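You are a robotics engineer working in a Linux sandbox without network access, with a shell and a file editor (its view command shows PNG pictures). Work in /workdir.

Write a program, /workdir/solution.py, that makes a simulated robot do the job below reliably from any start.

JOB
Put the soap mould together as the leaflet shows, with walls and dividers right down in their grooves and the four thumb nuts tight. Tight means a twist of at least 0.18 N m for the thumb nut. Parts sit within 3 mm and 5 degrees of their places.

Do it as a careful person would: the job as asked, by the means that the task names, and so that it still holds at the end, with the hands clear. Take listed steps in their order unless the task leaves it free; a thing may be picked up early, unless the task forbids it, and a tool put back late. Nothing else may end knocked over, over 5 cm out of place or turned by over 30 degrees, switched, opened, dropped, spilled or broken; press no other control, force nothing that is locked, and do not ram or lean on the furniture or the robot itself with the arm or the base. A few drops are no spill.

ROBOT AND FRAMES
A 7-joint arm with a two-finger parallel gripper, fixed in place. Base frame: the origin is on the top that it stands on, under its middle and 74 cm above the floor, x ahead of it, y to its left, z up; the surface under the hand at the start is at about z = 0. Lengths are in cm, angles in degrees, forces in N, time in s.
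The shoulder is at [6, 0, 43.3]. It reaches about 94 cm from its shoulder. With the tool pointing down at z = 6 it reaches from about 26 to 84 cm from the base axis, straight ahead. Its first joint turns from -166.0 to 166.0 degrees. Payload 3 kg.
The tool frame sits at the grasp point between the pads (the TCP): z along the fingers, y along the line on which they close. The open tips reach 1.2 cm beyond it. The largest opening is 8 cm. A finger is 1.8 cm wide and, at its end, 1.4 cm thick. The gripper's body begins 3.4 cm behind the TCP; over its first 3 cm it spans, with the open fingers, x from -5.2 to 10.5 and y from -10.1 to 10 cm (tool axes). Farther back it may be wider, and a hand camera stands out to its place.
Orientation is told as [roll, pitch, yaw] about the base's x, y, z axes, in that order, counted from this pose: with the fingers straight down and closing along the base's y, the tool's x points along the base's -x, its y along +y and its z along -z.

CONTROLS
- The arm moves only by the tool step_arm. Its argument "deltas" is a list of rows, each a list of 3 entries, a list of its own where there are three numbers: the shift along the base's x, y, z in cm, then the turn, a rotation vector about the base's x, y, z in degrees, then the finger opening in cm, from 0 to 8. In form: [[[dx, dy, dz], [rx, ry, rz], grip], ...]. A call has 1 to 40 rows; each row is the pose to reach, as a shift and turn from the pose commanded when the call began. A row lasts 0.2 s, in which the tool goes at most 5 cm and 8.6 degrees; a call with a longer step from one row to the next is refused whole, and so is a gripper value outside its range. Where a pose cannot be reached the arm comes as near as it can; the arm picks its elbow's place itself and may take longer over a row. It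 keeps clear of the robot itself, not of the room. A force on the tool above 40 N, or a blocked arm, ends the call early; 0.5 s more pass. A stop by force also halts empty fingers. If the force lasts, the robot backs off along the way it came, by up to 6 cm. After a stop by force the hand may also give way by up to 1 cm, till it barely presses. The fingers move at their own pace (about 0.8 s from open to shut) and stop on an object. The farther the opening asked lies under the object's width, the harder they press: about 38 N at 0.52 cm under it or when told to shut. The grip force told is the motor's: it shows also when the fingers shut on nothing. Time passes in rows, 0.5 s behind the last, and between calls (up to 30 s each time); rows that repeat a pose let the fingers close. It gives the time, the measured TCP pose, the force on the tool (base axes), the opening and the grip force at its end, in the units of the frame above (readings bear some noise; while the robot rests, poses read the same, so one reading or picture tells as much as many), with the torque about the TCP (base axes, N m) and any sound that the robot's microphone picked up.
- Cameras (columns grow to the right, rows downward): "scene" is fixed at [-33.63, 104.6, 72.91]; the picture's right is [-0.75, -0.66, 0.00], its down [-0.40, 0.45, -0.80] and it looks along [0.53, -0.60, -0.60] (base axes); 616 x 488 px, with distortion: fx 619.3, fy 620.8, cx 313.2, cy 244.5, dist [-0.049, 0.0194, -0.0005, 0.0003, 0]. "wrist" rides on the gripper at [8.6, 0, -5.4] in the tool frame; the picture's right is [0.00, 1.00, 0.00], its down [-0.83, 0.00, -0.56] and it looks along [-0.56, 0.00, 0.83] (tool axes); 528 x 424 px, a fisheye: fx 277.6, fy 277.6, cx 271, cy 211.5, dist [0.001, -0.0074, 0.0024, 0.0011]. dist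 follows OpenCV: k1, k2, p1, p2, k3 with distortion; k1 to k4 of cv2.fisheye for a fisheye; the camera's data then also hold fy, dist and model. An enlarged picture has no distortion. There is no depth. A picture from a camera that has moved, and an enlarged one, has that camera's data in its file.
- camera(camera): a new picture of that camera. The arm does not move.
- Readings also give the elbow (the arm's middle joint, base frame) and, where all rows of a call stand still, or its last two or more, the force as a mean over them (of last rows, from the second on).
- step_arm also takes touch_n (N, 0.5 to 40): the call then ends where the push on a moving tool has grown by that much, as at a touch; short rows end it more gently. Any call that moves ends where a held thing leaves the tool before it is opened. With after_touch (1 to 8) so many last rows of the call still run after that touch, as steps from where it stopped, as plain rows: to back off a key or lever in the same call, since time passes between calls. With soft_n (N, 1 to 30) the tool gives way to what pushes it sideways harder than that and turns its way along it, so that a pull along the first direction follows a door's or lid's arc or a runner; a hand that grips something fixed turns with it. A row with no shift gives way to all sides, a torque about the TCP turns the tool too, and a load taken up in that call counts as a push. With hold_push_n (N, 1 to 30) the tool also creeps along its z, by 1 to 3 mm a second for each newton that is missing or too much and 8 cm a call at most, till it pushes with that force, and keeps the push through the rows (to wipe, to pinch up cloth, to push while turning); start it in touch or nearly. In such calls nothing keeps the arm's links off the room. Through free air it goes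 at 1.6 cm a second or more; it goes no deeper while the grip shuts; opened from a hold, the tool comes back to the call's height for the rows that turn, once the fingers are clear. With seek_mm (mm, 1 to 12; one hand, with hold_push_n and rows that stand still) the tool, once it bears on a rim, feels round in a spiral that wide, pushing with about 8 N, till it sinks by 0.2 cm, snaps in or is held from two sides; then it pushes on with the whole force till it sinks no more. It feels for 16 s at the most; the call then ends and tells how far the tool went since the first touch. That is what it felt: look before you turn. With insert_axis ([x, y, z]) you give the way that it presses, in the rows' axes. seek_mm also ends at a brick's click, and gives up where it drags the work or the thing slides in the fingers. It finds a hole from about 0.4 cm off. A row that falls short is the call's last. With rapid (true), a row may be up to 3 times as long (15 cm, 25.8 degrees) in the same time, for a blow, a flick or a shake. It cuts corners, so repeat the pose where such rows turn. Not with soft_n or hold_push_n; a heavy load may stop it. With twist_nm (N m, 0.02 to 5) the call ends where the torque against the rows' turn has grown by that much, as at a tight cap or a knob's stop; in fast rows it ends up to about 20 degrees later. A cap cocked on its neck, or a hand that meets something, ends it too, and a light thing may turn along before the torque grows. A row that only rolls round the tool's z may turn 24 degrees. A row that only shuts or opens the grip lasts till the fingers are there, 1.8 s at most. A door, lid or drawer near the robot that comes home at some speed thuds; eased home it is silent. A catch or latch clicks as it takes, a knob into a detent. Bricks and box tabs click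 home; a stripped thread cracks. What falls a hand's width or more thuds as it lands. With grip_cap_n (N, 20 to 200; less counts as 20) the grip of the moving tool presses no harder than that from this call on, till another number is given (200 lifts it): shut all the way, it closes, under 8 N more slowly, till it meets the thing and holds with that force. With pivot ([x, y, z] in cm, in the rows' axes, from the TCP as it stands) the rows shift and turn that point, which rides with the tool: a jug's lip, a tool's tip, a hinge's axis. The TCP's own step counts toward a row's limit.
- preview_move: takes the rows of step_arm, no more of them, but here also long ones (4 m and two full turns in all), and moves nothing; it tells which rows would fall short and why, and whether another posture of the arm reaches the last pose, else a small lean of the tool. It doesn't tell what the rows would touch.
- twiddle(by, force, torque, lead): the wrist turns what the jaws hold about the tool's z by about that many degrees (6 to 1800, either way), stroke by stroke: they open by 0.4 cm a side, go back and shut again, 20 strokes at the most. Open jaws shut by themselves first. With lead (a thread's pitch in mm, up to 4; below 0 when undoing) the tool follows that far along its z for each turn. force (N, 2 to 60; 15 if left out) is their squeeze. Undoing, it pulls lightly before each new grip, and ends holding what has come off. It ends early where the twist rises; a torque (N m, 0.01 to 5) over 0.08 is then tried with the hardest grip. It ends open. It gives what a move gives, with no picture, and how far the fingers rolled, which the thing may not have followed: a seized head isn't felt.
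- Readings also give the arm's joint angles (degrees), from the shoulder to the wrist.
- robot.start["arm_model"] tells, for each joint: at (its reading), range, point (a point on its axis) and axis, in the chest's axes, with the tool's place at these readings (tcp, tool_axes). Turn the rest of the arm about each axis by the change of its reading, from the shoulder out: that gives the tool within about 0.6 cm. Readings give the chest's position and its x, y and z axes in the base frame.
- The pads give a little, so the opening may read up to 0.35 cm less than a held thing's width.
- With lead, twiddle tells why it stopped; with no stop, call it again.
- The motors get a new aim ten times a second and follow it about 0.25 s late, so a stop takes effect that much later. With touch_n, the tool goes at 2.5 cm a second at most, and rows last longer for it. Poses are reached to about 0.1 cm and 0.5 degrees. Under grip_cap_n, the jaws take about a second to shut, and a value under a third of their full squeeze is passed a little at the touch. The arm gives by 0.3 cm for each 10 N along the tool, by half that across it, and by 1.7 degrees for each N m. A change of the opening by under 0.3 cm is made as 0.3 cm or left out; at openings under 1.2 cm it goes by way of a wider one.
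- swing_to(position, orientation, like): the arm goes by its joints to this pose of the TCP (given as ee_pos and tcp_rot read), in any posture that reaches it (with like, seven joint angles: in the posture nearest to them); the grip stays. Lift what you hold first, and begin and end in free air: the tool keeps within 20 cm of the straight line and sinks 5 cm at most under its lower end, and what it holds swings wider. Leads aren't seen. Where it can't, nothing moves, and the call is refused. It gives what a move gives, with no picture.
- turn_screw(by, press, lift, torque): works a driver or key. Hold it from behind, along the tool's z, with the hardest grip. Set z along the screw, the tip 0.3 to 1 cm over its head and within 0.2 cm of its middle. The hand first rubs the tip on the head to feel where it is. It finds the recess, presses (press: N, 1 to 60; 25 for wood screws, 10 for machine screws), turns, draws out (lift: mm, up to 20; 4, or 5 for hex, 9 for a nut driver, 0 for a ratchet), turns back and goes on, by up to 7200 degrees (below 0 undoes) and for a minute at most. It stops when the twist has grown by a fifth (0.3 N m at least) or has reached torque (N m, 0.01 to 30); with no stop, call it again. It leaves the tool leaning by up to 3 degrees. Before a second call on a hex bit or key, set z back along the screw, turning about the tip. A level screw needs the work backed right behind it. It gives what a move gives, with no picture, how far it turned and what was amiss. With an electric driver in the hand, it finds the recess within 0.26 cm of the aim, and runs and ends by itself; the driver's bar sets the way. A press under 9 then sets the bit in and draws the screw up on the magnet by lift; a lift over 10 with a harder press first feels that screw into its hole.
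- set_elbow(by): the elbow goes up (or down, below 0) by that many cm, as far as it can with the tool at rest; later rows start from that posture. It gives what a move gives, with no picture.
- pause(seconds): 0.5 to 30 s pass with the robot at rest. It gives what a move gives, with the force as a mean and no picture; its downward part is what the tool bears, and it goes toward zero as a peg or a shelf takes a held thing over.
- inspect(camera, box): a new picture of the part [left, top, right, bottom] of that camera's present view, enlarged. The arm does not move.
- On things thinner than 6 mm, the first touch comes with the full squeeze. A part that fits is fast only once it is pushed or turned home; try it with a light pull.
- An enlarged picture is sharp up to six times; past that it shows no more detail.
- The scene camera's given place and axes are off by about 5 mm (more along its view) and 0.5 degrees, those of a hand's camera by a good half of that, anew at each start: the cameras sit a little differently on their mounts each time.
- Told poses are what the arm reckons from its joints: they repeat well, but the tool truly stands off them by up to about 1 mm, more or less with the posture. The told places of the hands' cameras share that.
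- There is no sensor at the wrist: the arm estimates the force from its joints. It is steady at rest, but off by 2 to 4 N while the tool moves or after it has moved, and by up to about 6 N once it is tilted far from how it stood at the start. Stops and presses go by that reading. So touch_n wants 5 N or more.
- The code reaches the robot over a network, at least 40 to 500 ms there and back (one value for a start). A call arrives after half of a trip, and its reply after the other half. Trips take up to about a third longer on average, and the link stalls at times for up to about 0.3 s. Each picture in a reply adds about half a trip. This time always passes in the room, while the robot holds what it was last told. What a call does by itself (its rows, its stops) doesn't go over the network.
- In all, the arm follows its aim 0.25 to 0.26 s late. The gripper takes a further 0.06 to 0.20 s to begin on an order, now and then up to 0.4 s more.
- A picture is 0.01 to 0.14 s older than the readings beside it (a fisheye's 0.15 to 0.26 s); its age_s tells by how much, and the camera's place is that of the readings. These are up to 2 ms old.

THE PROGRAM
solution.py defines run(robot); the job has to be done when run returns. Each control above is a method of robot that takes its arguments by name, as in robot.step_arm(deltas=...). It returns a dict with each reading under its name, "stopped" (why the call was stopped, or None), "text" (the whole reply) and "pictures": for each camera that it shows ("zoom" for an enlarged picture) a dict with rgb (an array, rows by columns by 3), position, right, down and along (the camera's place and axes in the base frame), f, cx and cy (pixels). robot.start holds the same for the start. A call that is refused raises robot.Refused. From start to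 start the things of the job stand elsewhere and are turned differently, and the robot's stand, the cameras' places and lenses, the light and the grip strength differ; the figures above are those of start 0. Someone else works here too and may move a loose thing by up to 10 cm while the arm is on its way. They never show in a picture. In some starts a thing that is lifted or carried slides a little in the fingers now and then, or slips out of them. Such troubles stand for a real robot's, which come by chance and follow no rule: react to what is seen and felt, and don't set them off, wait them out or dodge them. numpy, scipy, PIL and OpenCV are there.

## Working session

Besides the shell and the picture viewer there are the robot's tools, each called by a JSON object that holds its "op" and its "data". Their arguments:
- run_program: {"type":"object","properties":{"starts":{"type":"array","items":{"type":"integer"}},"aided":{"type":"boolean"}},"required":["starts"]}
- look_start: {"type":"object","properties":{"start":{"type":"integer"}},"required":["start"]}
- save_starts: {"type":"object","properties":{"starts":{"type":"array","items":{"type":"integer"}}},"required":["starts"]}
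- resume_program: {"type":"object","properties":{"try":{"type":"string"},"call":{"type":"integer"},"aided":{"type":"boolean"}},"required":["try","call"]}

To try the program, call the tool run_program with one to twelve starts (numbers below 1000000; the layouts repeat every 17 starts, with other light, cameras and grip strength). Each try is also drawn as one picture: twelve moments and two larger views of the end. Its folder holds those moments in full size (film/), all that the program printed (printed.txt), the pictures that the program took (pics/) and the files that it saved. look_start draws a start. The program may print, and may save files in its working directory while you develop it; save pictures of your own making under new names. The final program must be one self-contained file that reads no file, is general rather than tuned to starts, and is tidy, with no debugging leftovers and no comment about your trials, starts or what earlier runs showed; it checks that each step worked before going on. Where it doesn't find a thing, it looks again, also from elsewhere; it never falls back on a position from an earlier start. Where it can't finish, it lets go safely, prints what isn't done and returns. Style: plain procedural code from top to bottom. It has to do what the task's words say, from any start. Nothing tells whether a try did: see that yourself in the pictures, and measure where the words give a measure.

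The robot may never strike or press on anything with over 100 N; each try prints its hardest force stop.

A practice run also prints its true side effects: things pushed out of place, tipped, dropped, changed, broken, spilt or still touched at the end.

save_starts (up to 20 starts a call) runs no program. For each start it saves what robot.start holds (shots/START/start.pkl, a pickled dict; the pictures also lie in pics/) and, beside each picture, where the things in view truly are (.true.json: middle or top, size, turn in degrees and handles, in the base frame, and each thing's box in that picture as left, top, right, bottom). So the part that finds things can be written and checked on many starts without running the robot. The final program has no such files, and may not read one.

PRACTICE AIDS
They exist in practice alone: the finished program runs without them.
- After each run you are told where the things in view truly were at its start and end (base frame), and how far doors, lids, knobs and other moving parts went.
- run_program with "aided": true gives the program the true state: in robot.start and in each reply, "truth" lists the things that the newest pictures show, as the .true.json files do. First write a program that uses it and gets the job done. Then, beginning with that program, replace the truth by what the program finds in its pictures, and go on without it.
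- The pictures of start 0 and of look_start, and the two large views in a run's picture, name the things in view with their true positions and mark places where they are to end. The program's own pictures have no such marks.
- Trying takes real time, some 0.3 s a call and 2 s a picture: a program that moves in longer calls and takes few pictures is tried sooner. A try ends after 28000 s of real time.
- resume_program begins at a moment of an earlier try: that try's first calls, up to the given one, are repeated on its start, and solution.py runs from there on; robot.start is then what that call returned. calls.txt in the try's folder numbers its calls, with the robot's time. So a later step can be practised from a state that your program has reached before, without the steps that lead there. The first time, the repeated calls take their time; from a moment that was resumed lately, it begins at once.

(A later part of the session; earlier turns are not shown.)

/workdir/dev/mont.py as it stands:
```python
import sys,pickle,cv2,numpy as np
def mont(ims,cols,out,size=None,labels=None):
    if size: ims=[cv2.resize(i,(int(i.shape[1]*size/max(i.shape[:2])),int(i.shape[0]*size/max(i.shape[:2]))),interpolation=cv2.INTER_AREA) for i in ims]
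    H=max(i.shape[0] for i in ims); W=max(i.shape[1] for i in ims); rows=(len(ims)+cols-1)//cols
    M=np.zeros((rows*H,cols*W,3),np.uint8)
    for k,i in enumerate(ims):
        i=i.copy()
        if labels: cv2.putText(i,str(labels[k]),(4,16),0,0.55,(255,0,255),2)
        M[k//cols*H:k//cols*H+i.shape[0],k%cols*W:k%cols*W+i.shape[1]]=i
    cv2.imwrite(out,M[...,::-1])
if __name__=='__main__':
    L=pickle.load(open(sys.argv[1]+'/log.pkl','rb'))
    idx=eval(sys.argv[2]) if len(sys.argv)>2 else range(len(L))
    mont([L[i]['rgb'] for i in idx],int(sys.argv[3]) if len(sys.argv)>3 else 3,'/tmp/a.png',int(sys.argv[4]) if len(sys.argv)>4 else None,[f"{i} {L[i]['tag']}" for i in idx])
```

{"op": "run_program", "data": {"starts": [58,59,60,61,62,63,64,65,66,67,68,69], "aided": true}}

```text
start 58: the program ran to its end; ended at 870 s after 543 calls; force stops 0; side effects: none; picture: runs/024_start58/film.png
truly, at the start (base frame, cm): side wall middle [33.5, 60.0, 3.5], turned 180.0 degrees; end wall middle [34.5, 66.0, 3.5], turned 180.0 degrees; clamp bar middle [36.5, 77.5, 1.8], turned -90.0 degrees; side wall middle [33.5, 22.0, 3.5], turned 0.0 degrees; end wall middle [34.5, 16.0, 3.5], turned 0.0 degrees; clamp bar middle [37.9, 0.1, 1.5], turned -81.0 degrees; long divider middle [34.5, 71.5, 3.4], turned 0.0 degrees; short divider middle [34.5, 10.5, 3.4], turned 0.0 degrees; thumb nut middle [17.7, 55.6, 2.4], turned -10.0 degrees; thumb nut middle [9.6, 47.8, 1.2], turned -87.0 degrees; thumb nut middle [15.5, 38.1, 2.4], turned 10.0 degrees; thumb nut middle [12.7, 30.5, 1.2], turned -77.0 degrees; mould work board middle [31.5, 41.0, 1.2], turned -90.0 degrees; mould base middle [34.5, 41.0, 5.4], turned -90.0 degrees
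truly, at the end (base frame, cm): side wall middle [27.6, 40.9, 5.5], turned -90.0 degrees; end wall middle [34.4, 50.5, 5.5], turned -180.0 degrees; clamp bar middle [34.4, 52.1, 8.3], turned -90.0 degrees; side wall middle [41.3, 40.8, 5.5], turned 90.0 degrees; end wall middle [34.5, 31.2, 5.5], turned 0.0 degrees; clamp bar middle [34.4, 29.7, 8.3], turned -90.0 degrees; long divider middle [34.5, 40.8, 5.4], turned 90.0 degrees; short divider middle [34.4, 40.8, 5.4], turned 0.0 degrees; thumb nut middle [27.6, 29.7, 10.6], turned -130.0 degrees; thumb nut middle [41.2, 29.7, 10.6], turned -27.0 degrees; thumb nut middle [41.2, 52.1, 10.6], turned 89.0 degrees; thumb nut middle [27.6, 52.1, 10.6], turned 12.0 degrees; mould base middle [34.4, 40.9, 5.4], turned -90.0 degrees; mould work board middle [31.5, 41.0, 1.2], turned -90.0 degrees; soap mould leaflet middle [59.1, 44.2, 13.3], turned -91.0 degrees
Trying again: the end wall cannot be brought to its place in this hold.
Trying again: the end wall has slipped out of the fingers.
Trying again: the clamp bar is not where it was.
Trying again: the clamp bar has slipped out of the fingers.
The mould is put together.

start 59: the program ran to its end; ended at 808 s after 477 calls; force stops 0; side effects: none; picture: runs/024_start59/film.png
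truly, at the start (base frame, cm): side wall middle [33.5, 55.0, 3.5], turned -180.0 degrees; end wall middle [34.5, 61.0, 3.5], turned -180.0 degrees; clamp bar middle [39.0, 77.0, 1.7], turned -4.0 degrees; side wall middle [33.5, 17.0, 3.5], turned 0.0 degrees; end wall middle [34.5, 11.0, 3.5], turned 0.0 degrees; clamp bar middle [31.7, -9.8, 0.6], turned -111.0 degrees; long divider middle [34.5, 66.5, 3.4], turned 0.0 degrees; short divider middle [34.5, 5.5, 3.4], turned 0.0 degrees; thumb nut middle [21.7, 43.5, 2.4], turned -134.0 degrees; thumb nut middle [13.2, 37.3, 1.2], turned 27.0 degrees; thumb nut middle [9.0, 30.2, 1.2], turned 142.0 degrees; thumb nut middle [14.0, 25.6, 1.2], turned 157.0 degrees; mould work board middle [31.5, 36.0, 1.2], turned -90.0 degrees; mould base middle [34.5, 36.0, 5.4], turned -90.0 degrees
truly, at the end (base frame, cm): side wall middle [27.7, 36.2, 5.5], turned -90.0 degrees; end wall middle [34.6, 45.8, 5.5], turned 180.0 degrees; clamp bar middle [34.5, 47.3, 8.3], turned -90.0 degrees; side wall middle [41.3, 36.1, 5.5], turned 90.0 degrees; end wall middle [34.6, 26.5, 5.5], turned 0.0 degrees; clamp bar middle [34.5, 25.0, 8.3], turned 90.0 degrees; long divider middle [34.5, 36.1, 5.4], turned 90.0 degrees; short divider middle [34.5, 36.2, 5.4], turned 0.0 degrees; thumb nut middle [41.3, 47.3, 10.6], turned 44.0 degrees; thumb nut middle [27.7, 47.3, 10.6], turned 23.0 degrees; thumb nut middle [41.3, 24.9, 10.6], turned -165.0 degrees; thumb nut middle [27.7, 24.9, 10.6], turned -132.0 degrees; mould base middle [34.5, 36.1, 5.4], turned -90.0 degrees; mould work board middle [31.5, 36.0, 1.2], turned -90.0 degrees; soap mould leaflet middle [59.0, 37.4, 13.3], turned -90.0 degrees
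The mould is put together.

start 60: the program ran to its end; ended at 838 s after 443 calls; force stops 0; side effects: none; picture: runs/024_start60/film.png
truly, at the start (base frame, cm): side wall middle [33.5, 60.0, 3.5], turned -180.0 degrees; end wall middle [34.5, 66.0, 3.5], turned -180.0 degrees; clamp bar middle [36.5, 77.5, 1.8], turned -90.0 degrees; side wall middle [33.5, 22.0, 3.5], turned 0.0 degrees; end wall middle [34.5, 16.0, 3.5], turned 0.0 degrees; clamp bar middle [36.1, -5.0, 1.3], turned -6.0 degrees; long divider middle [34.5, 71.5, 3.4], turned 0.0 degrees; short divider middle [34.5, 10.5, 3.4], turned 0.0 degrees; thumb nut middle [18.2, 46.9, 2.4], turned -20.0 degrees; thumb nut middle [13.7, 42.5, 1.2], turned 5.0 degrees; thumb nut middle [14.1, 32.6, 1.2], turned 54.0 degrees; thumb nut middle [19.0, 30.5, 2.4], turned -90.0 degrees; mould base middle [34.5, 41.0, 5.4], turned -90.0 degrees; soap mould leaflet middle [59.2, 42.9, 13.3], turned -89.0 degrees; mould work board middle [31.5, 41.0, 1.2], turned -90.0 degrees
truly, at the end (base frame, cm): side wall middle [27.8, 40.9, 5.5], turned -90.0 degrees; end wall middle [34.6, 50.5, 5.5], turned -179.0 degrees; clamp bar middle [34.5, 52.2, 8.3], turned 90.0 degrees; side wall middle [41.4, 41.0, 5.5], turned 90.0 degrees; end wall middle [34.6, 31.3, 5.5], turned 0.0 degrees; clamp bar middle [34.5, 29.7, 8.3], turned -90.0 degrees; long divider middle [34.6, 40.9, 5.4], turned 90.0 degrees; short divider middle [34.6, 40.9, 5.4], turned 0.0 degrees; thumb nut middle [27.7, 52.1, 10.6], turned -51.0 degrees; thumb nut middle [41.3, 29.8, 10.6], turned -11.0 degrees; thumb nut middle [27.7, 29.7, 10.6], turned 38.0 degrees; thumb nut middle [41.3, 52.2, 10.6], turned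 -134.0 degrees; mould base middle [34.5, 41.0, 5.4], turned -90.0 degrees; mould work board middle [31.5, 41.0, 1.2], turned -90.0 degrees; soap mould leaflet middle [59.2, 42.9, 13.3], turned -89.0 degrees
The mould is put together.

start 61: the program ran to its end; ended at 979 s after 569 calls; force stops 0; side effects: none; picture: runs/024_start61/film.png
truly, at the start (base frame, cm): side wall middle [33.5, 55.0, 3.5], turned -180.0 degrees; end wall middle [34.5, 61.0, 3.5], turned -180.0 degrees; clamp bar middle [34.0, 75.3, 1.8], turned -106.0 degrees; side wall middle [33.5, 17.0, 3.5], turned 0.0 degrees; end wall middle [34.5, 11.0, 3.5], turned 0.0 degrees; clamp bar middle [33.2, -6.5, 1.5], turned -16.0 degrees; long divider middle [34.5, 66.5, 3.4], turned 0.0 degrees; short divider middle [34.5, 5.5, 3.4], turned 0.0 degrees; thumb nut middle [11.0, 44.9, 1.2], turned 6.0 degrees; thumb nut middle [15.9, 37.1, 2.4], turned -89.0 degrees; thumb nut middle [10.6, 34.3, 1.2], turned -113.0 degrees; thumb nut middle [13.7, 28.4, 1.2], turned 89.0 degrees; mould work board middle [31.5, 36.0, 1.2], turned -90.0 degrees
truly, at the end (base frame, cm): side wall middle [27.5, 36.3, 5.5], turned -90.0 degrees; end wall middle [34.2, 45.9, 5.5], turned -180.0 degrees; clamp bar middle [34.3, 47.4, 8.3], turned -90.0 degrees; side wall middle [41.1, 36.3, 5.5], turned 90.0 degrees; end wall middle [34.3, 26.7, 5.5], turned 0.0 degrees; clamp bar middle [34.3, 25.1, 8.3], turned -90.0 degrees; long divider middle [34.3, 36.3, 5.4], turned 90.0 degrees; short divider middle [34.3, 36.3, 5.4], turned 0.0 degrees; thumb nut middle [41.1, 25.0, 10.6], turned 64.0 degrees; thumb nut middle [27.5, 25.0, 10.6], turned 132.0 degrees; thumb nut middle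 [27.5, 47.4, 10.6], turned -16.0 degrees; thumb nut middle [41.1, 47.4, 10.6], turned -64.0 degrees; mould base middle [34.3, 36.2, 5.4], turned -90.0 degrees; mould work board middle [31.4, 36.1, 1.2], turned -90.0 degrees; soap mould leaflet middle [58.5, 36.0, 13.3], turned -90.0 degrees
Trying again: the clamp bar is not where it was.
solution.py:1085: UserWarning: Gimbal lock detected. Setting third angle to zero since it is not possible to uniquely determine all angles.
  trace("located", kind.name, frame, quality, measure.__name__)
The mould is put together.

start 62: the program ran to its end; ended at 799 s after 460 calls; force stops 0; side effects: none; picture: runs/024_start62/film.png
truly, at the start (base frame, cm): side wall middle [33.5, 55.0, 3.5], turned -180.0 degrees; end wall middle [34.5, 61.0, 3.5], turned -180.0 degrees; clamp bar middle [28.0, 76.2, 1.8], turned -134.0 degrees; side wall middle [33.5, 17.0, 3.5], turned 0.0 degrees; end wall middle [34.5, 11.0, 3.5], turned 0.0 degrees; clamp bar middle [37.3, -9.3, 1.3], turned -35.0 degrees; long divider middle [34.5, 66.5, 3.4], turned 0.0 degrees; short divider middle [34.5, 5.5, 3.4], turned 0.0 degrees; thumb nut middle [16.1, 53.2, 2.4], turned 93.0 degrees; thumb nut middle [17.2, 40.1, 2.4], turned -33.0 degrees; thumb nut middle [12.1, 27.9, 1.2], turned 139.0 degrees; thumb nut middle [19.0, 25.5, 2.4], turned -90.0 degrees
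truly, at the end (base frame, cm): side wall middle [27.5, 35.9, 5.5], turned -90.0 degrees; end wall middle [34.3, 45.5, 5.5], turned 180.0 degrees; clamp bar middle [34.4, 47.2, 8.3], turned 90.0 degrees; side wall middle [41.2, 35.9, 5.5], turned 90.0 degrees; end wall middle [34.4, 26.3, 5.5], turned 0.0 degrees; clamp bar middle [34.4, 24.8, 8.3], turned -90.0 degrees; long divider middle [34.3, 35.9, 5.4], turned 90.0 degrees; short divider middle [34.3, 35.9, 5.4], turned 0.0 degrees; thumb nut middle [27.6, 47.2, 10.6], turned 178.0 degrees; thumb nut middle [27.6, 24.8, 10.6], turned -99.0 degrees; thumb nut middle [41.2, 24.8, 10.6], turned -167.0 degrees; thumb nut middle [41.2, 47.2, 10.6], turned 28.0 degrees; mould base middle [34.4, 36.0, 5.4], turned -90.0 degrees; mould work board middle [31.4, 36.0, 1.2], turned -90.0 degrees; soap mould leaflet middle [59.0, 33.8, 13.3], turned -91.0 degrees
The mould is put together.

start 63: the program crashed; ended at 1403 s after 770 calls; force stops 0; side effects: none; picture: runs/024_start63/film.png
truly, at the start (base frame, cm): side wall middle [33.5, 55.0, 3.5], turned -180.0 degrees; end wall middle [34.5, 61.0, 3.5], turned -180.0 degrees; clamp bar middle [36.5, 72.5, 1.8], turned -90.0 degrees; side wall middle [33.5, 17.0, 3.5], turned 0.0 degrees; end wall middle [34.5, 11.0, 3.5], turned 0.0 degrees; clamp bar middle [39.6, -8.3, 1.3], turned -123.0 degrees; long divider middle [34.5, 66.5, 3.4], turned 0.0 degrees; short divider middle [34.5, 5.5, 3.4], turned 0.0 degrees; thumb nut middle [13.0, 45.7, 1.2], turned 55.0 degrees; thumb nut middle [9.4, 41.3, 1.2], turned 87.0 degrees; thumb nut middle [9.8, 28.9, 1.2], turned -127.0 degrees; thumb nut middle [15.4, 27.3, 2.4], turned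 104.0 degrees; mould work board middle [31.5, 36.0, 1.2], turned -90.0 degrees; mould base middle [34.5, 36.0, 5.4], turned -90.0 degrees
truly, at the end (base frame, cm): side wall middle [27.7, 36.0, 5.5], turned -90.0 degrees; end wall middle [34.6, 45.5, 5.5], turned 180.0 degrees; clamp bar middle [36.5, 72.5, 1.8], turned -90.0 degrees; side wall middle [41.4, 35.9, 5.5], turned 90.0 degrees; end wall middle [34.7, 26.3, 5.5], turned 0.0 degrees; clamp bar middle [39.6, -8.3, 1.3], turned -123.0 degrees; long divider middle [34.7, 35.9, 5.4], turned 90.0 degrees; short divider middle [40.6, 7.7, 2.5], turned 1.0 degrees; thumb nut middle [13.0, 45.7, 1.2], turned 55.0 degrees; thumb nut middle [9.4, 41.3, 1.2], turned 87.0 degrees; thumb nut middle [9.8, 28.9, 1.2], turned -127.0 degrees; thumb nut middle [15.4, 27.3, 2.4], turned 104.0 degrees; mould base middle [34.5, 36.0, 5.4], turned -90.0 degrees; mould work board middle [31.5, 36.0, 1.2], turned -90.0 degrees; soap mould leaflet middle [59.3, 34.9, 13.3], turned -90.0 degrees
Trying again: the short divider has slipped out of the fingers.
Trying again: no short divider is to be found.
Trying again: no short divider is to be found.
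Trying again: no short divider is to be found.
Traceback (most recent call last):
  File "solution.py", line 1802, in run
    try: _run(Spy(robot))
         ~~~~^^^^^^^^^^^^
  File "solution.py", line 1749, in run
    fit_one(kind)
    ~~~~~~~^^^^^^
  File "solution.py", line 1720, in fit_one
    advance(kind)
    ~~~~~~~^^^^^^
  File "solution.py", line 1674, in advance
    part = locate(kind)
  File "solution.py", line 1074, in locate
    search([kind], [near] + sorted(SEARCH_PLACES, key=lambda place: np.linalg.norm(place - near)))
    ~~~~~~^^^^^^^^^^^^^^^^^^^^^^^^^^^^^^^^^^^^^^^^^^^^^^^^^^^^^^^^^^^^^^^^^^^^^^^^^^^^^^^^^^^^^^^^
  File "solution.py", line 876, in search
    note_parts([look()], kinds)
                ~~~~^^
  File "solution.py", line 391, in look
    S.robot.pause(seconds=0.5)
    ~~~~~~~~~~~~~^^^^^^^^^^^^^
  File "solution.py", line 1789, in call
    if S.reading['t']>CAP: raise SystemError('time cap')
                           ^^^^^^^^^^^^^^^^^^^^^^^^^^^^^
SystemError: time cap

start 64: the program ran to its end; ended at 992 s after 483 calls; force stops 0; side effects: none; picture: runs/024_start64/film.png
truly, at the start (base frame, cm): side wall middle [33.5, 55.0, 3.5], turned -180.0 degrees; end wall middle [34.5, 61.0, 3.5], turned -180.0 degrees; clamp bar middle [37.0, 76.8, 1.6], turned 109.0 degrees; side wall middle [33.5, 17.0, 3.5], turned 0.0 degrees; end wall middle [34.5, 11.0, 3.5], turned 0.0 degrees; clamp bar middle [35.2, -6.4, 1.5], turned 10.0 degrees; long divider middle [34.5, 66.5, 3.4], turned 0.0 degrees; short divider middle [34.5, 5.5, 3.4], turned 0.0 degrees; thumb nut middle [17.9, 44.0, 2.4], turned -117.0 degrees; thumb nut middle [19.0, 39.5, 2.4], turned -90.0 degrees; thumb nut middle [13.8, 33.9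, 1.2], turned -38.0 degrees; thumb nut middle [15.7, 26.8, 2.4], turned -150.0 degrees; mould work board middle [31.5, 36.0, 1.2], turned -90.0 degrees; mould base middle [34.5, 36.0, 5.4], turned -90.0 degrees
truly, at the end (base frame, cm): side wall middle [27.6, 36.0, 5.5], turned -90.0 degrees; end wall middle [34.5, 45.6, 5.5], turned -180.0 degrees; clamp bar middle [34.5, 47.3, 8.3], turned 90.0 degrees; side wall middle [41.4, 36.0, 5.5], turned 90.0 degrees; end wall middle [34.5, 26.4, 5.5], turned 0.0 degrees; clamp bar middle [34.5, 24.8, 8.3], turned -90.0 degrees; long divider middle [34.6, 36.0, 5.4], turned 90.0 degrees; short divider middle [34.6, 36.0, 5.4], turned 0.0 degrees; thumb nut middle [41.3, 24.8, 10.6], turned -121.0 degrees; thumb nut middle [27.6, 47.2, 10.6], turned -109.0 degrees; thumb nut middle [27.7, 24.8, 10.6], turned 115.0 degrees; thumb nut middle [41.2, 47.2, 10.7], turned 88.0 degrees; mould base middle [34.5, 36.0, 5.4], turned -90.0 degrees; mould work board middle [31.5, 36.0, 1.2], turned -90.0 degrees; soap mould leaflet middle [58.5, 36.0, 13.3], turned -90.0 degrees
The mould is put together.

start 65: the program ran to its end; ended at 936 s after 544 calls; force stops 0; side effects: none; picture: runs/024_start65/film.png
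truly, at the start (base frame, cm): side wall middle [33.5, 55.0, 3.5], turned -180.0 degrees; end wall middle [34.5, 61.0, 3.5], turned -180.0 degrees; clamp bar middle [34.3, 75.8, 1.8], turned -46.0 degrees; side wall middle [33.5, 17.0, 3.5], turned 0.0 degrees; end wall middle [34.5, 11.0, 3.5], turned 0.0 degrees; clamp bar middle [34.3, -3.8, 1.8], turned 44.0 degrees; long divider middle [34.5, 66.5, 3.4], turned 0.0 degrees; short divider middle [34.5, 5.5, 3.4], turned 0.0 degrees; thumb nut middle [9.4, 52.6, 1.2], turned -61.0 degrees; thumb nut middle [14.0, 39.3, 1.2], turned 145.0 degrees; thumb nut middle [13.9, 29.9, 1.2], turned -170.0 degrees; thumb nut middle [17.1, 23.2, 2.4], turned -59.0 degrees; mould base middle [34.5, 36.0, 5.4], turned -90.0 degrees; mould work board middle [31.5, 36.0, 1.2], turned -90.0 degrees; soap mould leaflet middle [58.5, 36.0, 13.3], turned -90.0 degrees
truly, at the end (base frame, cm): side wall middle [27.5, 36.2, 5.5], turned -90.0 degrees; end wall middle [34.4, 45.8, 5.5], turned 180.0 degrees; clamp bar middle [34.3, 47.4, 8.3], turned -90.0 degrees; side wall middle [41.2, 36.2, 5.5], turned 90.0 degrees; end wall middle [34.4, 26.5, 5.5], turned 0.0 degrees; clamp bar middle [34.4, 25.0, 8.3], turned -90.0 degrees; long divider middle [34.4, 36.1, 5.4], turned 90.0 degrees; short divider middle [34.4, 36.1, 5.4], turned 0.0 degrees; thumb nut middle [41.2, 25.0, 10.6], turned 175.0 degrees; thumb nut middle [27.6, 47.4, 10.6], turned 141.0 degrees; thumb nut middle [41.2, 47.4, 10.6], turned -92.0 degrees; thumb nut middle [27.6, 25.0, 10.6], turned -125.0 degrees; mould base middle [34.4, 36.2, 5.4], turned -90.0 degrees; mould work board middle [31.4, 36.1, 1.2], turned -90.0 degrees; soap mould leaflet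 middle [58.5, 36.0, 13.3], turned -90.0 degrees
Trying again: the fingers did not get the thumb nut.
The mould is put together.

start 66: the program ran to its end; ended at 971 s after 564 calls; force stops 0; side effects: none; picture: runs/024_start66/film.png
truly, at the start (base frame, cm): side wall middle [33.5, 60.0, 3.5], turned -180.0 degrees; end wall middle [34.5, 66.0, 3.5], turned -180.0 degrees; clamp bar middle [28.9, 78.8, 1.8], turned -119.0 degrees; side wall middle [33.5, 22.0, 3.5], turned 0.0 degrees; end wall middle [34.5, 16.0, 3.5], turned 0.0 degrees; clamp bar middle [32.7, -4.4, 1.2], turned -53.0 degrees; long divider middle [34.5, 71.5, 3.4], turned 0.0 degrees; short divider middle [34.5, 10.5, 3.4], turned 0.0 degrees; thumb nut middle [9.5, 51.3, 1.2], turned 61.0 degrees; thumb nut middle [13.6, 45.1, 1.2], turned 117.0 degrees; thumb nut middle [17.5, 37.0, 2.4], turned -98.0 degrees; thumb nut middle [19.0, 30.5, 2.4], turned -90.0 degrees; soap mould leaflet middle [58.9, 41.1, 13.3], turned -89.0 degrees; mould base middle [34.5, 41.0, 5.4], turned -90.0 degrees; mould work board middle [31.5, 41.0, 1.2], turned -90.0 degrees
truly, at the end (base frame, cm): side wall middle [27.8, 40.7, 5.5], turned -90.0 degrees; end wall middle [34.7, 50.2, 5.5], turned 180.0 degrees; clamp bar middle [34.7, 51.9, 8.3], turned 90.0 degrees; side wall middle [41.4, 40.7, 5.5], turned 90.0 degrees; end wall middle [34.7, 31.1, 5.5], turned 0.0 degrees; clamp bar middle [34.6, 29.5, 8.3], turned -90.0 degrees; long divider middle [34.7, 40.7, 5.4], turned 90.0 degrees; short divider middle [34.7, 40.6, 5.4], turned 0.0 degrees; thumb nut middle [41.4, 29.5, 10.6], turned 132.0 degrees; thumb nut middle [27.8, 29.5, 10.6], turned -115.0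 degrees; thumb nut middle [41.4, 51.9, 10.6], turned -83.0 degrees; thumb nut middle [27.8, 51.9, 10.6], turned -122.0 degrees; mould base middle [34.6, 40.7, 5.4], turned -90.0 degrees; mould work board middle [31.6, 40.8, 1.2], turned -90.0 degrees; soap mould leaflet middle [58.9, 41.1, 13.3], turned -89.0 degrees
Trying again: the short divider has slipped out of the fingers.
Trying again: the arm finds no free way.
The mould is put together.

start 67: the program ran to its end; ended at 1351 s after 793 calls; force stops 0; side effects: none; picture: runs/024_start67/film.png
truly, at the start (base frame, cm): side wall middle [33.5, 60.0, 3.5], turned -180.0 degrees; end wall middle [34.5, 66.0, 3.5], turned -180.0 degrees; clamp bar middle [27.6, 79.5, 1.8], turned -92.0 degrees; side wall middle [33.5, 22.0, 3.5], turned 0.0 degrees; end wall middle [34.5, 16.0, 3.5], turned 0.0 degrees; clamp bar middle [32.0, 1.6, 1.8], turned 60.0 degrees; long divider middle [34.5, 71.5, 3.4], turned 0.0 degrees; short divider middle [34.5, 10.5, 3.4], turned 0.0 degrees; thumb nut middle [11.6, 53.2, 1.2], turned 92.0 degrees; thumb nut middle [11.6, 47.7, 1.2], turned -103.0 degrees; thumb nut middle [9.0, 33.8, 1.2], turned 97.0 degrees; thumb nut middle [11.6, 26.8, 1.2], turned 164.0 degrees; soap mould leaflet middle [58.7, 39.8, 13.3], turned -90.0 degrees; mould base middle [34.5, 41.0, 5.4], turned -90.0 degrees; mould work board middle [31.5, 41.0, 1.2], turned -90.0 degrees
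truly, at the end (base frame, cm): side wall middle [27.7, 41.1, 5.5], turned -90.0 degrees; end wall middle [34.5, 50.7, 5.5], turned 180.0 degrees; clamp bar middle [27.6, 79.5, 1.8], turned -92.0 degrees; side wall middle [41.3, 41.1, 5.5], turned 90.0 degrees; end wall middle [34.5, 31.5, 5.5], turned 0.0 degrees; clamp bar middle [32.0, 1.6, 1.8], turned 60.0 degrees; long divider middle [39.1, 58.8, 2.6], turned 34.0 degrees; short divider middle [34.5, 10.5, 3.4], turned 0.0 degrees; thumb nut middle [11.6, 53.2, 1.2], turned 92.0 degrees; thumb nut middle [11.6, 47.7, 1.2], turned -103.0 degrees; thumb nut middle [9.0, 33.8, 1.2], turned 97.0 degrees; thumb nut middle [11.6, 26.8, 1.2], turned 164.0 degrees; mould base middle [34.5, 41.0, 5.4], turned -90.0 degrees; mould work board middle [31.5, 41.0, 1.2], turned -90.0 degrees; soap mould leaflet middle [58.7, 39.8, 13.3], turned -90.0 degrees
Trying again: the long divider has slipped out of the fingers.
Trying again: no long divider is to be found.
Trying again: no long divider is to be found.
Trying again: no long divider is to be found.
Trying again: no long divider is to be found.
Not finished: a long divider and what comes after it are not in place.

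start 68: the program crashed; ended at 1403 s after 782 calls; force stops 0; side effects: none; picture: runs/024_start68/film.png
truly, at the start (base frame, cm): side wall middle [33.5, 60.0, 3.5], turned -180.0 degrees; end wall middle [34.5, 66.0, 3.5], turned -180.0 degrees; clamp bar middle [29.3, 78.0, 1.8], turned -69.0 degrees; side wall middle [33.5, 22.0, 3.5], turned 0.0 degrees; end wall middle [34.5, 16.0, 3.5], turned 0.0 degrees; clamp bar middle [39.0, -2.8, 1.4], turned 19.0 degrees; long divider middle [34.5, 71.5, 3.4], turned 0.0 degrees; short divider middle [34.5, 10.5, 3.4], turned 0.0 degrees; thumb nut middle [12.9, 56.8, 1.2], turned -50.0 degrees; thumb nut middle [9.7, 42.3, 1.2], turned -34.0 degrees; thumb nut middle [10.3, 35.1, 1.2], turned -129.0 degrees; thumb nut middle [9.7, 30.0, 1.2], turned -67.0 degrees; soap mould leaflet middle [59.2, 39.8, 13.3], turned -90.0 degrees; mould base middle [34.5, 41.0, 5.4], turned -90.0 degrees; mould work board middle [31.5, 41.0, 1.2], turned -90.0 degrees
truly, at the end (base frame, cm): side wall middle [27.7, 41.0, 5.5], turned -90.0 degrees; end wall middle [34.5, 50.6, 5.5], turned -180.0 degrees; clamp bar middle [19.5, 50.1, 1.8], turned 180.0 degrees; side wall middle [41.3, 41.0, 5.5], turned 90.0 degrees; end wall middle [34.6, 31.3, 5.5], turned 0.0 degrees; clamp bar middle [34.6, 29.8, 8.3], turned -90.0 degrees; long divider middle [34.5, 40.9, 5.4], turned 90.0 degrees; short divider middle [34.5, 41.0, 5.4], turned 0.0 degrees; thumb nut middle [12.9, 56.8, 1.2], turned -50.0 degrees; thumb nut middle [9.7, 42.3, 1.2], turned -34.0 degrees; thumb nut middle [10.3, 35.1, 1.2], turned -129.0 degrees; thumb nut middle [9.7, 30.0, 1.2], turned -67.0 degrees; mould work board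 middle [31.5, 41.0, 1.2], turned -90.0 degrees; mould base middle [34.5, 41.0, 5.4], turned -90.0 degrees; soap mould leaflet middle [59.2, 39.8, 13.3], turned -90.0 degrees
Trying again: the fingers did not get the clamp bar.
Traceback (most recent call last):
  File "solution.py", line 1802, in run
    try: _run(Spy(robot))
         ~~~~^^^^^^^^^^^^
  File "solution.py", line 1749, in run
    fit_one(kind)
    ~~~~~~~^^^^^^
  File "solution.py", line 1720, in fit_one
    advance(kind)
    ~~~~~~~^^^^^^
  File "solution.py", line 1674, in advance
    part = locate(kind)
  File "solution.py", line 1084, in locate
    frame, quality = measure(part, again)
                     ~~~~~~~^^^^^^^^^^^^^
  File "solution.py", line 966, in measure_bar
    views.append(look())
                 ~~~~^^
  File "solution.py", line 391, in look
    S.robot.pause(seconds=0.5)
    ~~~~~~~~~~~~~^^^^^^^^^^^^^
  File "solution.py", line 1789, in call
    if S.reading['t']>CAP: raise SystemError('time cap')
                           ^^^^^^^^^^^^^^^^^^^^^^^^^^^^^
SystemError: time cap

start 69: the program ran to its end; ended at 790 s after 499 calls; force stops 0; side effects: none; picture: runs/024_start69/film.png
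truly, at the start (base frame, cm): side wall middle [33.5, 50.0, 3.5], turned 180.0 degrees; end wall middle [34.5, 56.0, 3.5], turned 180.0 degrees; clamp bar middle [37.1, 69.4, 1.8], turned 69.0 degrees; side wall middle [33.5, 12.0, 3.5], turned 0.0 degrees; end wall middle [34.5, 6.0, 3.5], turned 0.0 degrees; clamp bar middle [27.5, -8.2, 1.8], turned -46.0 degrees; long divider middle [34.5, 61.5, 3.4], turned 0.0 degrees; short divider middle [34.5, 0.5, 3.4], turned 0.0 degrees; thumb nut middle [13.7, 46.7, 1.2], turned -172.0 degrees; thumb nut middle [10.7, 33.6, 1.2], turned 2.0 degrees; thumb nut middle [14.0, 28.1, 1.2], turned -1.0 degrees; thumb nut middle [9.9, 22.3, 1.2], turned -178.0 degrees; soap mould leaflet middle [58.5, 31.0, 13.3], turned -90.0 degrees; mould base middle [34.5, 31.0, 5.4], turned -90.0 degrees; mould work board middle [31.5, 31.0, 1.2], turned -90.0 degrees
truly, at the end (base frame, cm): side wall middle [27.5, 31.0, 5.5], turned -90.0 degrees; end wall middle [34.3, 40.7, 5.5], turned 180.0 degrees; clamp bar middle [34.5, 42.2, 8.3], turned -90.0 degrees; side wall middle [41.2, 31.0, 5.5], turned 90.0 degrees; end wall middle [34.3, 21.4, 5.5], turned 0.0 degrees; clamp bar middle [34.4, 19.8, 8.3], turned -90.0 degrees; long divider middle [34.3, 31.1, 5.4], turned 90.0 degrees; short divider middle [34.3, 31.1, 5.4], turned 0.0 degrees; thumb nut middle [27.6, 19.8, 10.6], turned 162.0 degrees; thumb nut middle [41.2, 19.8, 10.6], turned 52.0 degrees; thumb nut middle [27.6, 42.2, 10.7], turned 80.0 degrees; thumb nut middle [41.2, 42.2, 10.6], turned 57.0 degrees; mould base middle [34.4, 31.0, 5.4], turned -90.0 degrees; mould work board middle [31.5, 31.0, 1.2], turned -90.0 degrees; soap mould leaflet middle [58.5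, 31.0, 13.3], turned -90.0 degrees
Trying again: the fingers did not get the thumb nut.
Trying again: the thumb nut cannot be reached.
The mould is put together.
```

```bash
cd /workdir; for s in 63 66 67; do echo == $s; grep -n -B14 -A6 "slipped" runs/024_start$s/trace.txt | cut -c1-190; done
```

```text
== 63
66-330 #47 held [-0.01  0.   -0.18][0.  1.2 0. ] 1.01 False
67-338 #48 held [-0.03  0.    0.06][ 0.  -1.3 -0. ] 1.06 False
68-345 #49 held [-0.03  0.    0.05][ 0.  -1.3 -0. ] 1.06 False
69-345 #49 push [3.8 3.8]
70-352 #49 push [0.   0.05]
71-352 #49 tap 0 [0.   0.05]
72-360 #50 seat quality 0.80
73-360 #50 seated? [0.04 0.13 0.24][-0.   0.3 -0.1]
74-364 #51 located short divider [34.58  5.51  5.59][0.  0.  0.1] 1.00 measure_standing
75-364 #51 seated? [ -0.02 -30.44  -2.01][0.  0.  0.2]
76-364 #51 plan ('[ 1.7 -0.  -1.6][180.   0. 180.]', True)
77-369 #52 confirm [ 0.07  0.   -0.01][ 0.2  0.2 -0. ] 1.00
78-375 #53 gripped [-0.04 -0.03  0.  ][ 0.  0. -0.] 1.00 0.34
79-379 #53 STOP step_arm stopped in row 7: the held thing left the tool; the commanded pose is now the measured one [36.23, 5.51, 15.48]
80:381 #53 PRINT Trying again: the short divider has slipped out of the fingers.
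81-383 #54 located short divider [35.38  5.62  5.6 ][ 0.  -0.   1.3] 0.55 measure_standing
82-390 #55 located short divider [36.02  5.62  5.6 ][-0.   0.   1.3] 0.50 measure_standing
83-463 #70 located short divider [35.1  36.59  8.1 ][  0.2  -5.  175.4] 0.22 measure_on_mould
84-558 #85 located short divider [34.95 37.1   8.39][ 13.3   7.4 -11.7] 0.24 measure_on_mould
85-652 #100 located short divider [34.36 36.56  8.69][ -3.5  -4.8 173.9] 0.26 measure_on_mould
86-652 #100 PRINT Trying again: no short divider is to be found.
== 66
69-318 #45 tap 0 [-0.1   0.08]
70-325 #46 seat quality 0.76
71-325 #46 seated? [-0.06  0.08  0.11][-0.   0.1 -0.1]
72-329 #47 located short divider [34.54 10.41  5.59][ 0.   0.  -0.1] 1.00 measure_standing
73-329 #47 seated? [ -0.1  -30.47  -2.01][ 0.   0.  -0.4]
74-329 #47 plan ('[ 1.7  0.  -1.6][-180.    0. -180.]', True)
75-334 #48 confirm [ 0.02 -0.   -0.01][0.1 0.2 0.1] 1.00
76-340 #49 gripped [-0.03  0.03  0.  ][-0.  0.  0.] 0.42 0.38
77-346 #50 held [ 0.06 -0.14 -0.08][0.  1.2 0.1] 1.07 False
78-355 #51 held [ 0.06 -0.14  0.07][0.  1.6 0. ] 1.08 False
79-362 #52 held [ 0.29 -0.14 -0.1 ][-0.   6.3 -0. ] 0.95 True
80-362 #52 push [4.39 3.  ]
81-362 #52 tap 0 [4.39 3.  ]
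82-368 #52 STOP swing_to the held thing left the tool; the commanded pose is now the measured one [19.26, 57.34, 15.52]
83:371 #52 PRINT Trying again: the short divider has slipped out of the fingers.
84-372 #53 located short divider [19.45 57.14  5.6 ][ 0.  -0.  92.5] 0.81 measure_standing
85-372 #53 seated? [ 14.93 -16.34  -2.  ][  0.   -0.  -87.8]
86-372 #53 plan ('[ 1.7  0.  -1.6][-180.    0. -180.]', True)
87-378 #54 confirm [ 0.05 -0.01  0.01][ 0. -0. -0.] 0.67
88-384 #55 gripped [ 1.35 -0.14  0.  ][ 0. -0.  0.] 1.00 0.38
89-390 #56 held [-0.05 -0.   -0.05][ 0.  -1.5 -0. ] 1.08 False
== 67
64-252 #41 tap 2 [4.34 4.35]
65-259 #42 held [ 0.09 -0.02  0.03][-0.  -1.7  0. ] 0.77 False
66-259 #42 push [3.8 3.8]
67-265 #42 push [ 0.   -0.04]
68-265 #42 tap 3 [ 0.   -0.04]
69-274 #43 seat quality 0.99
70-274 #43 seated? [-0.06 -0.06 -0.12][-0.  -0.2  0. ]
71-278 #44 located long divider [34.56 71.62  5.58][0.  0.  0.1] 0.94 measure_standing
72-278 #44 seated? [-30.38   0.15  -2.01][ 0.  0. 90.]
73-278 #44 plan ('[-1.   0.  -1.6][-180.    0. -180.]', True)
74-283 #45 confirm [-0.04 -0.04 -0.04][0.4 0.1 0. ] 0.99
75-288 #46 gripped [0.01 0.02 0.01][0. 0. 0.] 0.96 0.36
76-294 #47 held [ 0.01 -0.   -0.03][ 0.  -0.1  0. ] 1.00 False
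77-294 #47 STOP swing_to the held thing left the tool; the commanded pose is now the measured one [37.46, 57.6, 15.34]
78:298 #47 PRINT Trying again: the long divider has slipped out of the fingers.
79-300 #48 located long divider [38.65 58.31  5.6 ][ 0.   0.  47.8] 0.25 measure_standing
80-375 #63 located long divider [36.26 41.94 10.6 ][-27.8 -13.1  96.4] 0.32 measure_on_mould
81-464 #78 located long divider [36.18 41.99 12.49][ 15.2   3.6 -87.1] 0.45 measure_on_mould
82-474 #80 located long divider [36.68 41.   10.26][  11.6  -13.8 -100.1] 0.31 measure_on_mould
83-563 #95 located long divider [36.43 41.96 10.06][-23.  -10.3  95.7] 0.41 measure_on_mould
84-563 #95 PRINT Trying again: no long divider is to be found.
```

```bash
cd /workdir; grep -n -A200 "located clamp bar" runs/024_start68/trace.txt | cut -c1-190 | head -90
```

```text
81:380 #52 located clamp bar [29.24 77.97  2.35][ 0.5  0.4 21.1] 0.79 measure_bar
82-380 #52 seated? [-5.17 25.82 -6.55][ 0.5  0.4 21. ]
83-380 #52 plan ('[-0.  -0.   0.5][-180.   25. -180.]', False)
84-391 #53 confirm [ 0.12  0.01 -0.02][-0.1 -0.1 -0.1] 0.77
85-397 #54 gripped [0.01 0.01 0.02][ 0.  -0.1 -0. ] 0.77 3.33
86-418 #54 laid [19.42 55.98  2.41][  0.1  -0.1 -89.7]
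87:430 #56 located clamp bar [19.41 55.99  2.37][ -0.2   0.3 -89.7] 0.86 measure_bar
88-430 #56 seated? [-15.03   3.85  -6.53][ -0.2   0.3 -89.8]
89-430 #56 plan ('[-0.  -0.   0.3][-180.   12. -180.]', True)
90-440 #57 confirm [-0.03  0.06  0.01][ 0.  -0.2 -0.1] 0.43
91-447 #57 PRINT Trying again: the fingers did not get the clamp bar.
92:468 #59 located clamp bar [38.98 -2.87  2.04][ -1.7  -5.9 108.5] 0.83 measure_bar
93-468 #59 seated? [-4.47 32.64 -6.86][ -1.7  -5.9 -71.5]
94-468 #59 plan ('[0.   0.   0.12][-180.    0. -180.]', True)
95-477 #60 confirm [-0.09  0.01  0.01][-0.   0.   0.2] 0.85
96-483 #61 gripped [ 0.01  0.01 -0.01][-0.  0. -0.] 0.86 3.33
97-490 #62 held [ 0.19  0.01 -0.08][0.  0.5 0. ] 1.00 False
98-499 #63 held [ 0.2   0.01 -0.1 ][-0.   0.8  0. ] 0.88 False
99-506 #64 held [-0.05  0.01 -0.1 ][0.  0.8 0. ] 0.87 False
100-506 #64 push [1.66 1.73]
101-510 #65 held [-0.03  0.01 -0.11][0.  0.9 0. ] 0.88 False
102-510 #65 push [1.2 1.2]
103-515 #65 push [0.05 0.07]
104-515 #65 tap 0 [0.05 0.07]
105-521 #66 seat quality 0.85
106-521 #66 seated? [ 0.15 -0.02 -0.1 ][-0.   0.2 -0.1]
107:534 #68 located clamp bar [19.86 58.44  2.4 ][ -0.1  -0.1 -88.8] 0.11 measure_bar
108:550 #71 located clamp bar [22.  46.2  2.4][ 1.2 -0.2 90. ] 0.87 measure_bar
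109-550 #71 seated? [-12.45  -5.93  -6.49][ 1.2 -0.2 90. ]
110-550 #71 plan None
111-550 #71 drag [22.  46.2  3.6][180.   0.  -0.] [-6.76 -1.81  0.  ]
112:582 #73 located clamp bar [16.58 44.92  2.42][ 0.3  0.1 90.5] 0.11 measure_bar
113:598 #76 located clamp bar [21.7  46.17  2.36][-0.3  0.1 89.9] 0.89 measure_bar
114-598 #76 seated? [-12.75  -5.96  -6.53][-0.3  0.1 89.8]
115-598 #76 plan None
116-598 #76 drag [21.7  46.17  3.56][180.   0.  -0.] [-5.8  -1.55  0.  ]
117:636 #78 located clamp bar [16.75 44.88  2.38][ 0.2  0.4 89.1] 0.19 measure_bar
118:650 #81 located clamp bar [19.18 45.6   2.4 ][ 0.   0.2 91.7] 0.81 measure_bar
119-650 #81 seated? [15.27  6.53 -6.5 ][  0.    0.2 -88.3]
120-650 #81 plan ('[6.75 0.   0.48][ 180.  -38. -168.]', False)
121-666 #82 confirm [-0.01 -0.03 -0.01][ 0.  -0.  -0.1] 0.83
122-673 #83 gripped [-0.   -0.06  0.  ][-0.  0.  0.] 0.49 3.37
123-688 #83 laid [19.45 47.99  2.35][ 0.1 -0.1 89.9]
124:702 #85 located clamp bar [19.56 47.53  2.37][ 0.3  0.  91. ] 0.84 measure_bar
125-702 #85 seated? [14.89  4.6  -6.53][  0.3   0.  -89. ]
126-702 #85 plan ('[ 6.75 -0.    0.3 ][ 180.  -12. -168.]', False)
127-718 #86 confirm [ 0.04  0.01 -0.01][-0.   0.1  0.1] 0.88
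128-724 #87 gripped [-0.02  0.03 -0.01][-0.  0. -0.] 0.82 3.37
129-739 #87 laid [19.39 49.92  2.31][ 0.1  0.1 89.9]
130:751 #89 located clamp bar [19.4  49.84  2.38][-0.8  0.6 89.5] 0.84 measure_bar
131-751 #89 seated? [-15.04  -2.29  -6.52][-0.8  0.6 89.4]
132-751 #89 plan ('[ 6.75 -0.    0.46][180.  12.  -0.]', False)
133-765 #90 confirm [-0.08 -0.02 -0.01][ 0.  -0.4  0.2] 0.65
134-771 #91 gripped [-0.01 -0.04 -0.02][ 0.  -0.1 -0. ] 0.73 3.37
135-786 #91 laid [19.43 49.95  2.36][ 0.1  0.1 90.1]
136:798 #93 located clamp bar [19.44 49.87  2.38][ 0.2 -0.2 90.2] 0.79 measure_bar
137-798 #93 seated? [15.01  2.26 -6.52][  0.2  -0.2 -89.9]
138-798 #93 plan ('[6.75 0.   0.12][180.   0.  -0.]', False)
139-808 #94 confirm [-0.05 -0.05 -0.02][ 0.   0.2 -0. ] 0.75
140-815 #95 gripped [ 0.01 -0.   -0.  ][-0.  0. -0.] 0.59 3.37
141-829 #95 laid [19.5  49.99  2.34][ 0.1 -0.  90.3]
142:841 #97 located clamp bar [19.48 49.96  2.39][ 0.6 -0.4 89.9] 0.79 measure_bar
143-841 #97 seated? [-14.96  -2.17  -6.5 ][ 0.6 -0.4 89.8]
144-841 #97 plan ('[ 6.75 -0.    0.12][180.   0.  -0.]', False)
145-851 #98 confirm [-0.01 -0.02 -0.  ][-0.1  0.2 -0.1] 0.75
146-857 #99 gripped [-0.01 -0.03 -0.01][-0.  0.  0.] 0.67 3.37
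147-872 #99 laid [19.43 49.95  2.42][-0.1 -0.  89.8]
148:884 #101 located clamp bar [19.38 49.96  2.39][-0.4 -0.1 89.7] 0.81 measure_bar
149-884 #101 seated? [-15.07  -2.17  -6.5 ][-0.4 -0.1 89.6]
150-884 #101 plan ('[ 6.75 -0.    0.12][180.   0.  -0.]', False)
151-894 #102 confirm [-0.05 -0.05 -0.02][ 0.   0.1 -0.1] 0.75
152-900 #103 gripped [ 0.   -0.02 -0.01][0. 0. 0.] 0.48 3.37
153-915 #103 laid [19.45 49.99  2.39][-0.1  0.1 90. ]
154:928 #105 located clamp bar [19.46 50.    2.41][-0.2 -0.4 89.9] 0.83 measure_bar
155-928 #105 seated? [-14.99  -2.13  -6.48][-0.2 -0.4 89.8]
156-928 #105 plan ('[6.75 0.   0.12][180.   0.  -0.]', False)
157-938 #106 confirm [-0.01 -0.07 -0.02][ 0.   0.2 -0. ] 0.69
158-944 #107 gripped [ 0.01 -0.02 -0.01][ 0.  0. -0.] 0.67 3.37
159-959 #107 laid [19.45 49.98  2.41][ 0.1 -0.1 89.9]
160:971 #109 located clamp bar [19.41 49.93  2.39][-0.3 -0.3 89.6] 0.81 measure_bar
161-971 #109 seated? [-15.03  -2.2   -6.51][-0.3 -0.3 89.5]
162-971 #109 plan ('[6.75 0.   0.3 ][180.  12.  -0.]', False)
163-982 #110 confirm [-0.02 -0.04 -0.02][ 0.1  0.1 -0. ] 0.72
164-988 #111 gripped [-0.05 -0.02  0.  ][0. 0. 0.] 0.70 3.37
165-1002 #111 laid [19.48 49.98  2.4 ][ 0.2 -0.  90.1]
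166:1015 #113 located clamp bar [19.45 50.01  2.41][ 0.1 -0.4 89.9] 0.82 measure_bar
167-1015 #113 seated? [-14.99  -2.12  -6.49][ 0.1 -0.4 89.9]
168-1015 #113 plan ('[6.75 0.   0.12][180.   0.  -0.]', False)
169-1024 #114 confirm [-0.   -0.03 -0.01][-0.   0.3 -0.2] 0.69
170-1030 #115 gripped [-0.   -0.06 -0.01][-0.  0. -0.] 0.59 3.37
```

View /workdir/runs/024_start63/film.png

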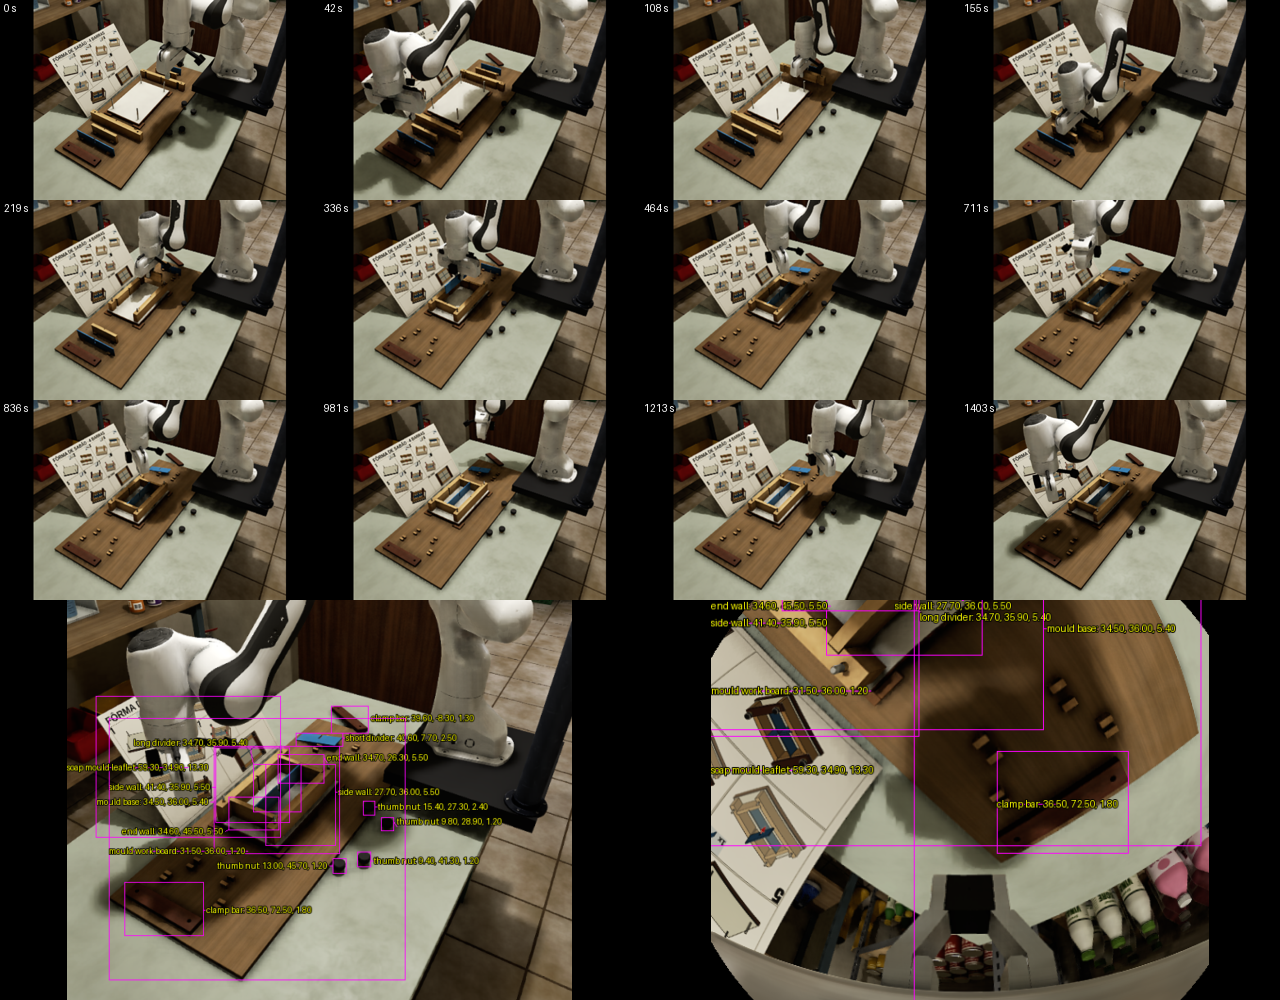

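```bash
cd /workdir; cat dev/off.py | head -70; ls runs/024_start63 runs/024_start63/film; grep -n "slip\|left the tool" runs/024_start6[367]/calls.txt | cut -c1-250; grep -h "slipped" runs/0*/printed.txt | sort | uniq -c
```

```text
import sys,glob,pickle,time
sys.path.insert(0,'/workdir/dev')
for f in sorted(glob.glob('/workdir/src/*.py')): exec(compile(open(f).read(),f,'exec'))
from mont import mont
np.set_printoptions(precision=2,suppress=True,legacy='1.25',linewidth=170)
def offline(start=0):
    st=pickle.load(open(f'/workdir/shots/{start}/start.pkl','rb'))
    S.reading,S.chest,S.model=st,np.array(st['chest position']),st['arm_model']
    S.aim,S.opening,S.held=measured(),8.0,None
    S.body_points=np.vstack([box_points(a,b,1.4) for a,b in HAND_BOXES]+[[(x,y,z) for x,z in CAMERA_OUTLINE for y in(-1.4,0,1.4)]])
    S.fixtures,S.loose,S.fitted=[box(pose(),*STAND)],[],[]
    S.lens_error=pose(); S.mounts=[]; S.dropped=None; S.racks=[]; S.mount=pose(LENS,np.array([[0,1,0],[-.8273,0,-.5618],[-.5618,0,.8273]]).T); S.mount[:3,:3]=Rotation.from_matrix(S.mount[:3,:3]).as_matrix()
    S.balance=np.ones(3,np.float32)
    return st
def load(d):
    f=open(f'/workdir/runs/{d}/log.pkl','rb'); L=[]
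    while True:
        try: x=pickle.load(f)
        except Exception: return L
        if isinstance(x,list): return x
        L.append(x)
def vw(p):
    S.reading=p['rep']; return wrist_view(p)
def draw(view,kind,frame,col=(0,255,0),im=None,crop=None,k=3):
    if im is None: im=cv2.resize((255*(view.rgb/255.)**0.6).astype(np.uint8),None,fx=k,fy=k,interpolation=cv2.INTER_CUBIC)
    rows=visible_edges(view,kind,frame,[])
    for q in project(view,apply(frame,rows[:,0])): cv2.circle(im,(int((q[0]+.5)*k),int((q[1]+.5)*k)),1,col,-1)
    return im
def cut(im,view,point,half,k=3):
    c=((project(view,point)+.5)*k).astype(int); im=cv2.copyMakeBorder(im,half,half,half,half,0)
    c=np.clip(c,0,np.array(im.shape[1::-1])-2*half)
    return im[c[1]:c[1]+2*half,c[0]:c[0]+2*half]
def restore(p):
    st=p['state']; K={k.name:k for k in KIT}
    S.lens_error=st['lens']; S.racks=list(st['racks']); set_base(st['base']); S.false_spots=[]
    S.loose=[Record(kind=K[n],pose=f) for n,f in st['loose']]; S.fitted=[Record(kind=K[n],pose=f) for n,f in st['fitted']]
    S.reading=p['rep']; S.aim=p['aim']
def trace(*a): pass
runs/024_start63:
calls.txt
film
film.png
log.pkl
pics
printed.txt
solution.py
trace.txt

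runs/024_start63/film:
00_0s.png
01_42s.png
02_108s.png
03_155s.png
04_219s.png
05_336s.png
06_464s.png
07_711s.png
08_836s.png
09_981s.png
10_1213s.png
11_1403s.png
      3 Trying again: the clamp bar has slipped out of the fingers.
      3 Trying again: the end wall has slipped out of the fingers.
      1 Trying again: the long divider has slipped out of the fingers.
      2 Trying again: the short divider has slipped out of the fingers.
      7 Trying again: the side wall has slipped out of the fingers.
```

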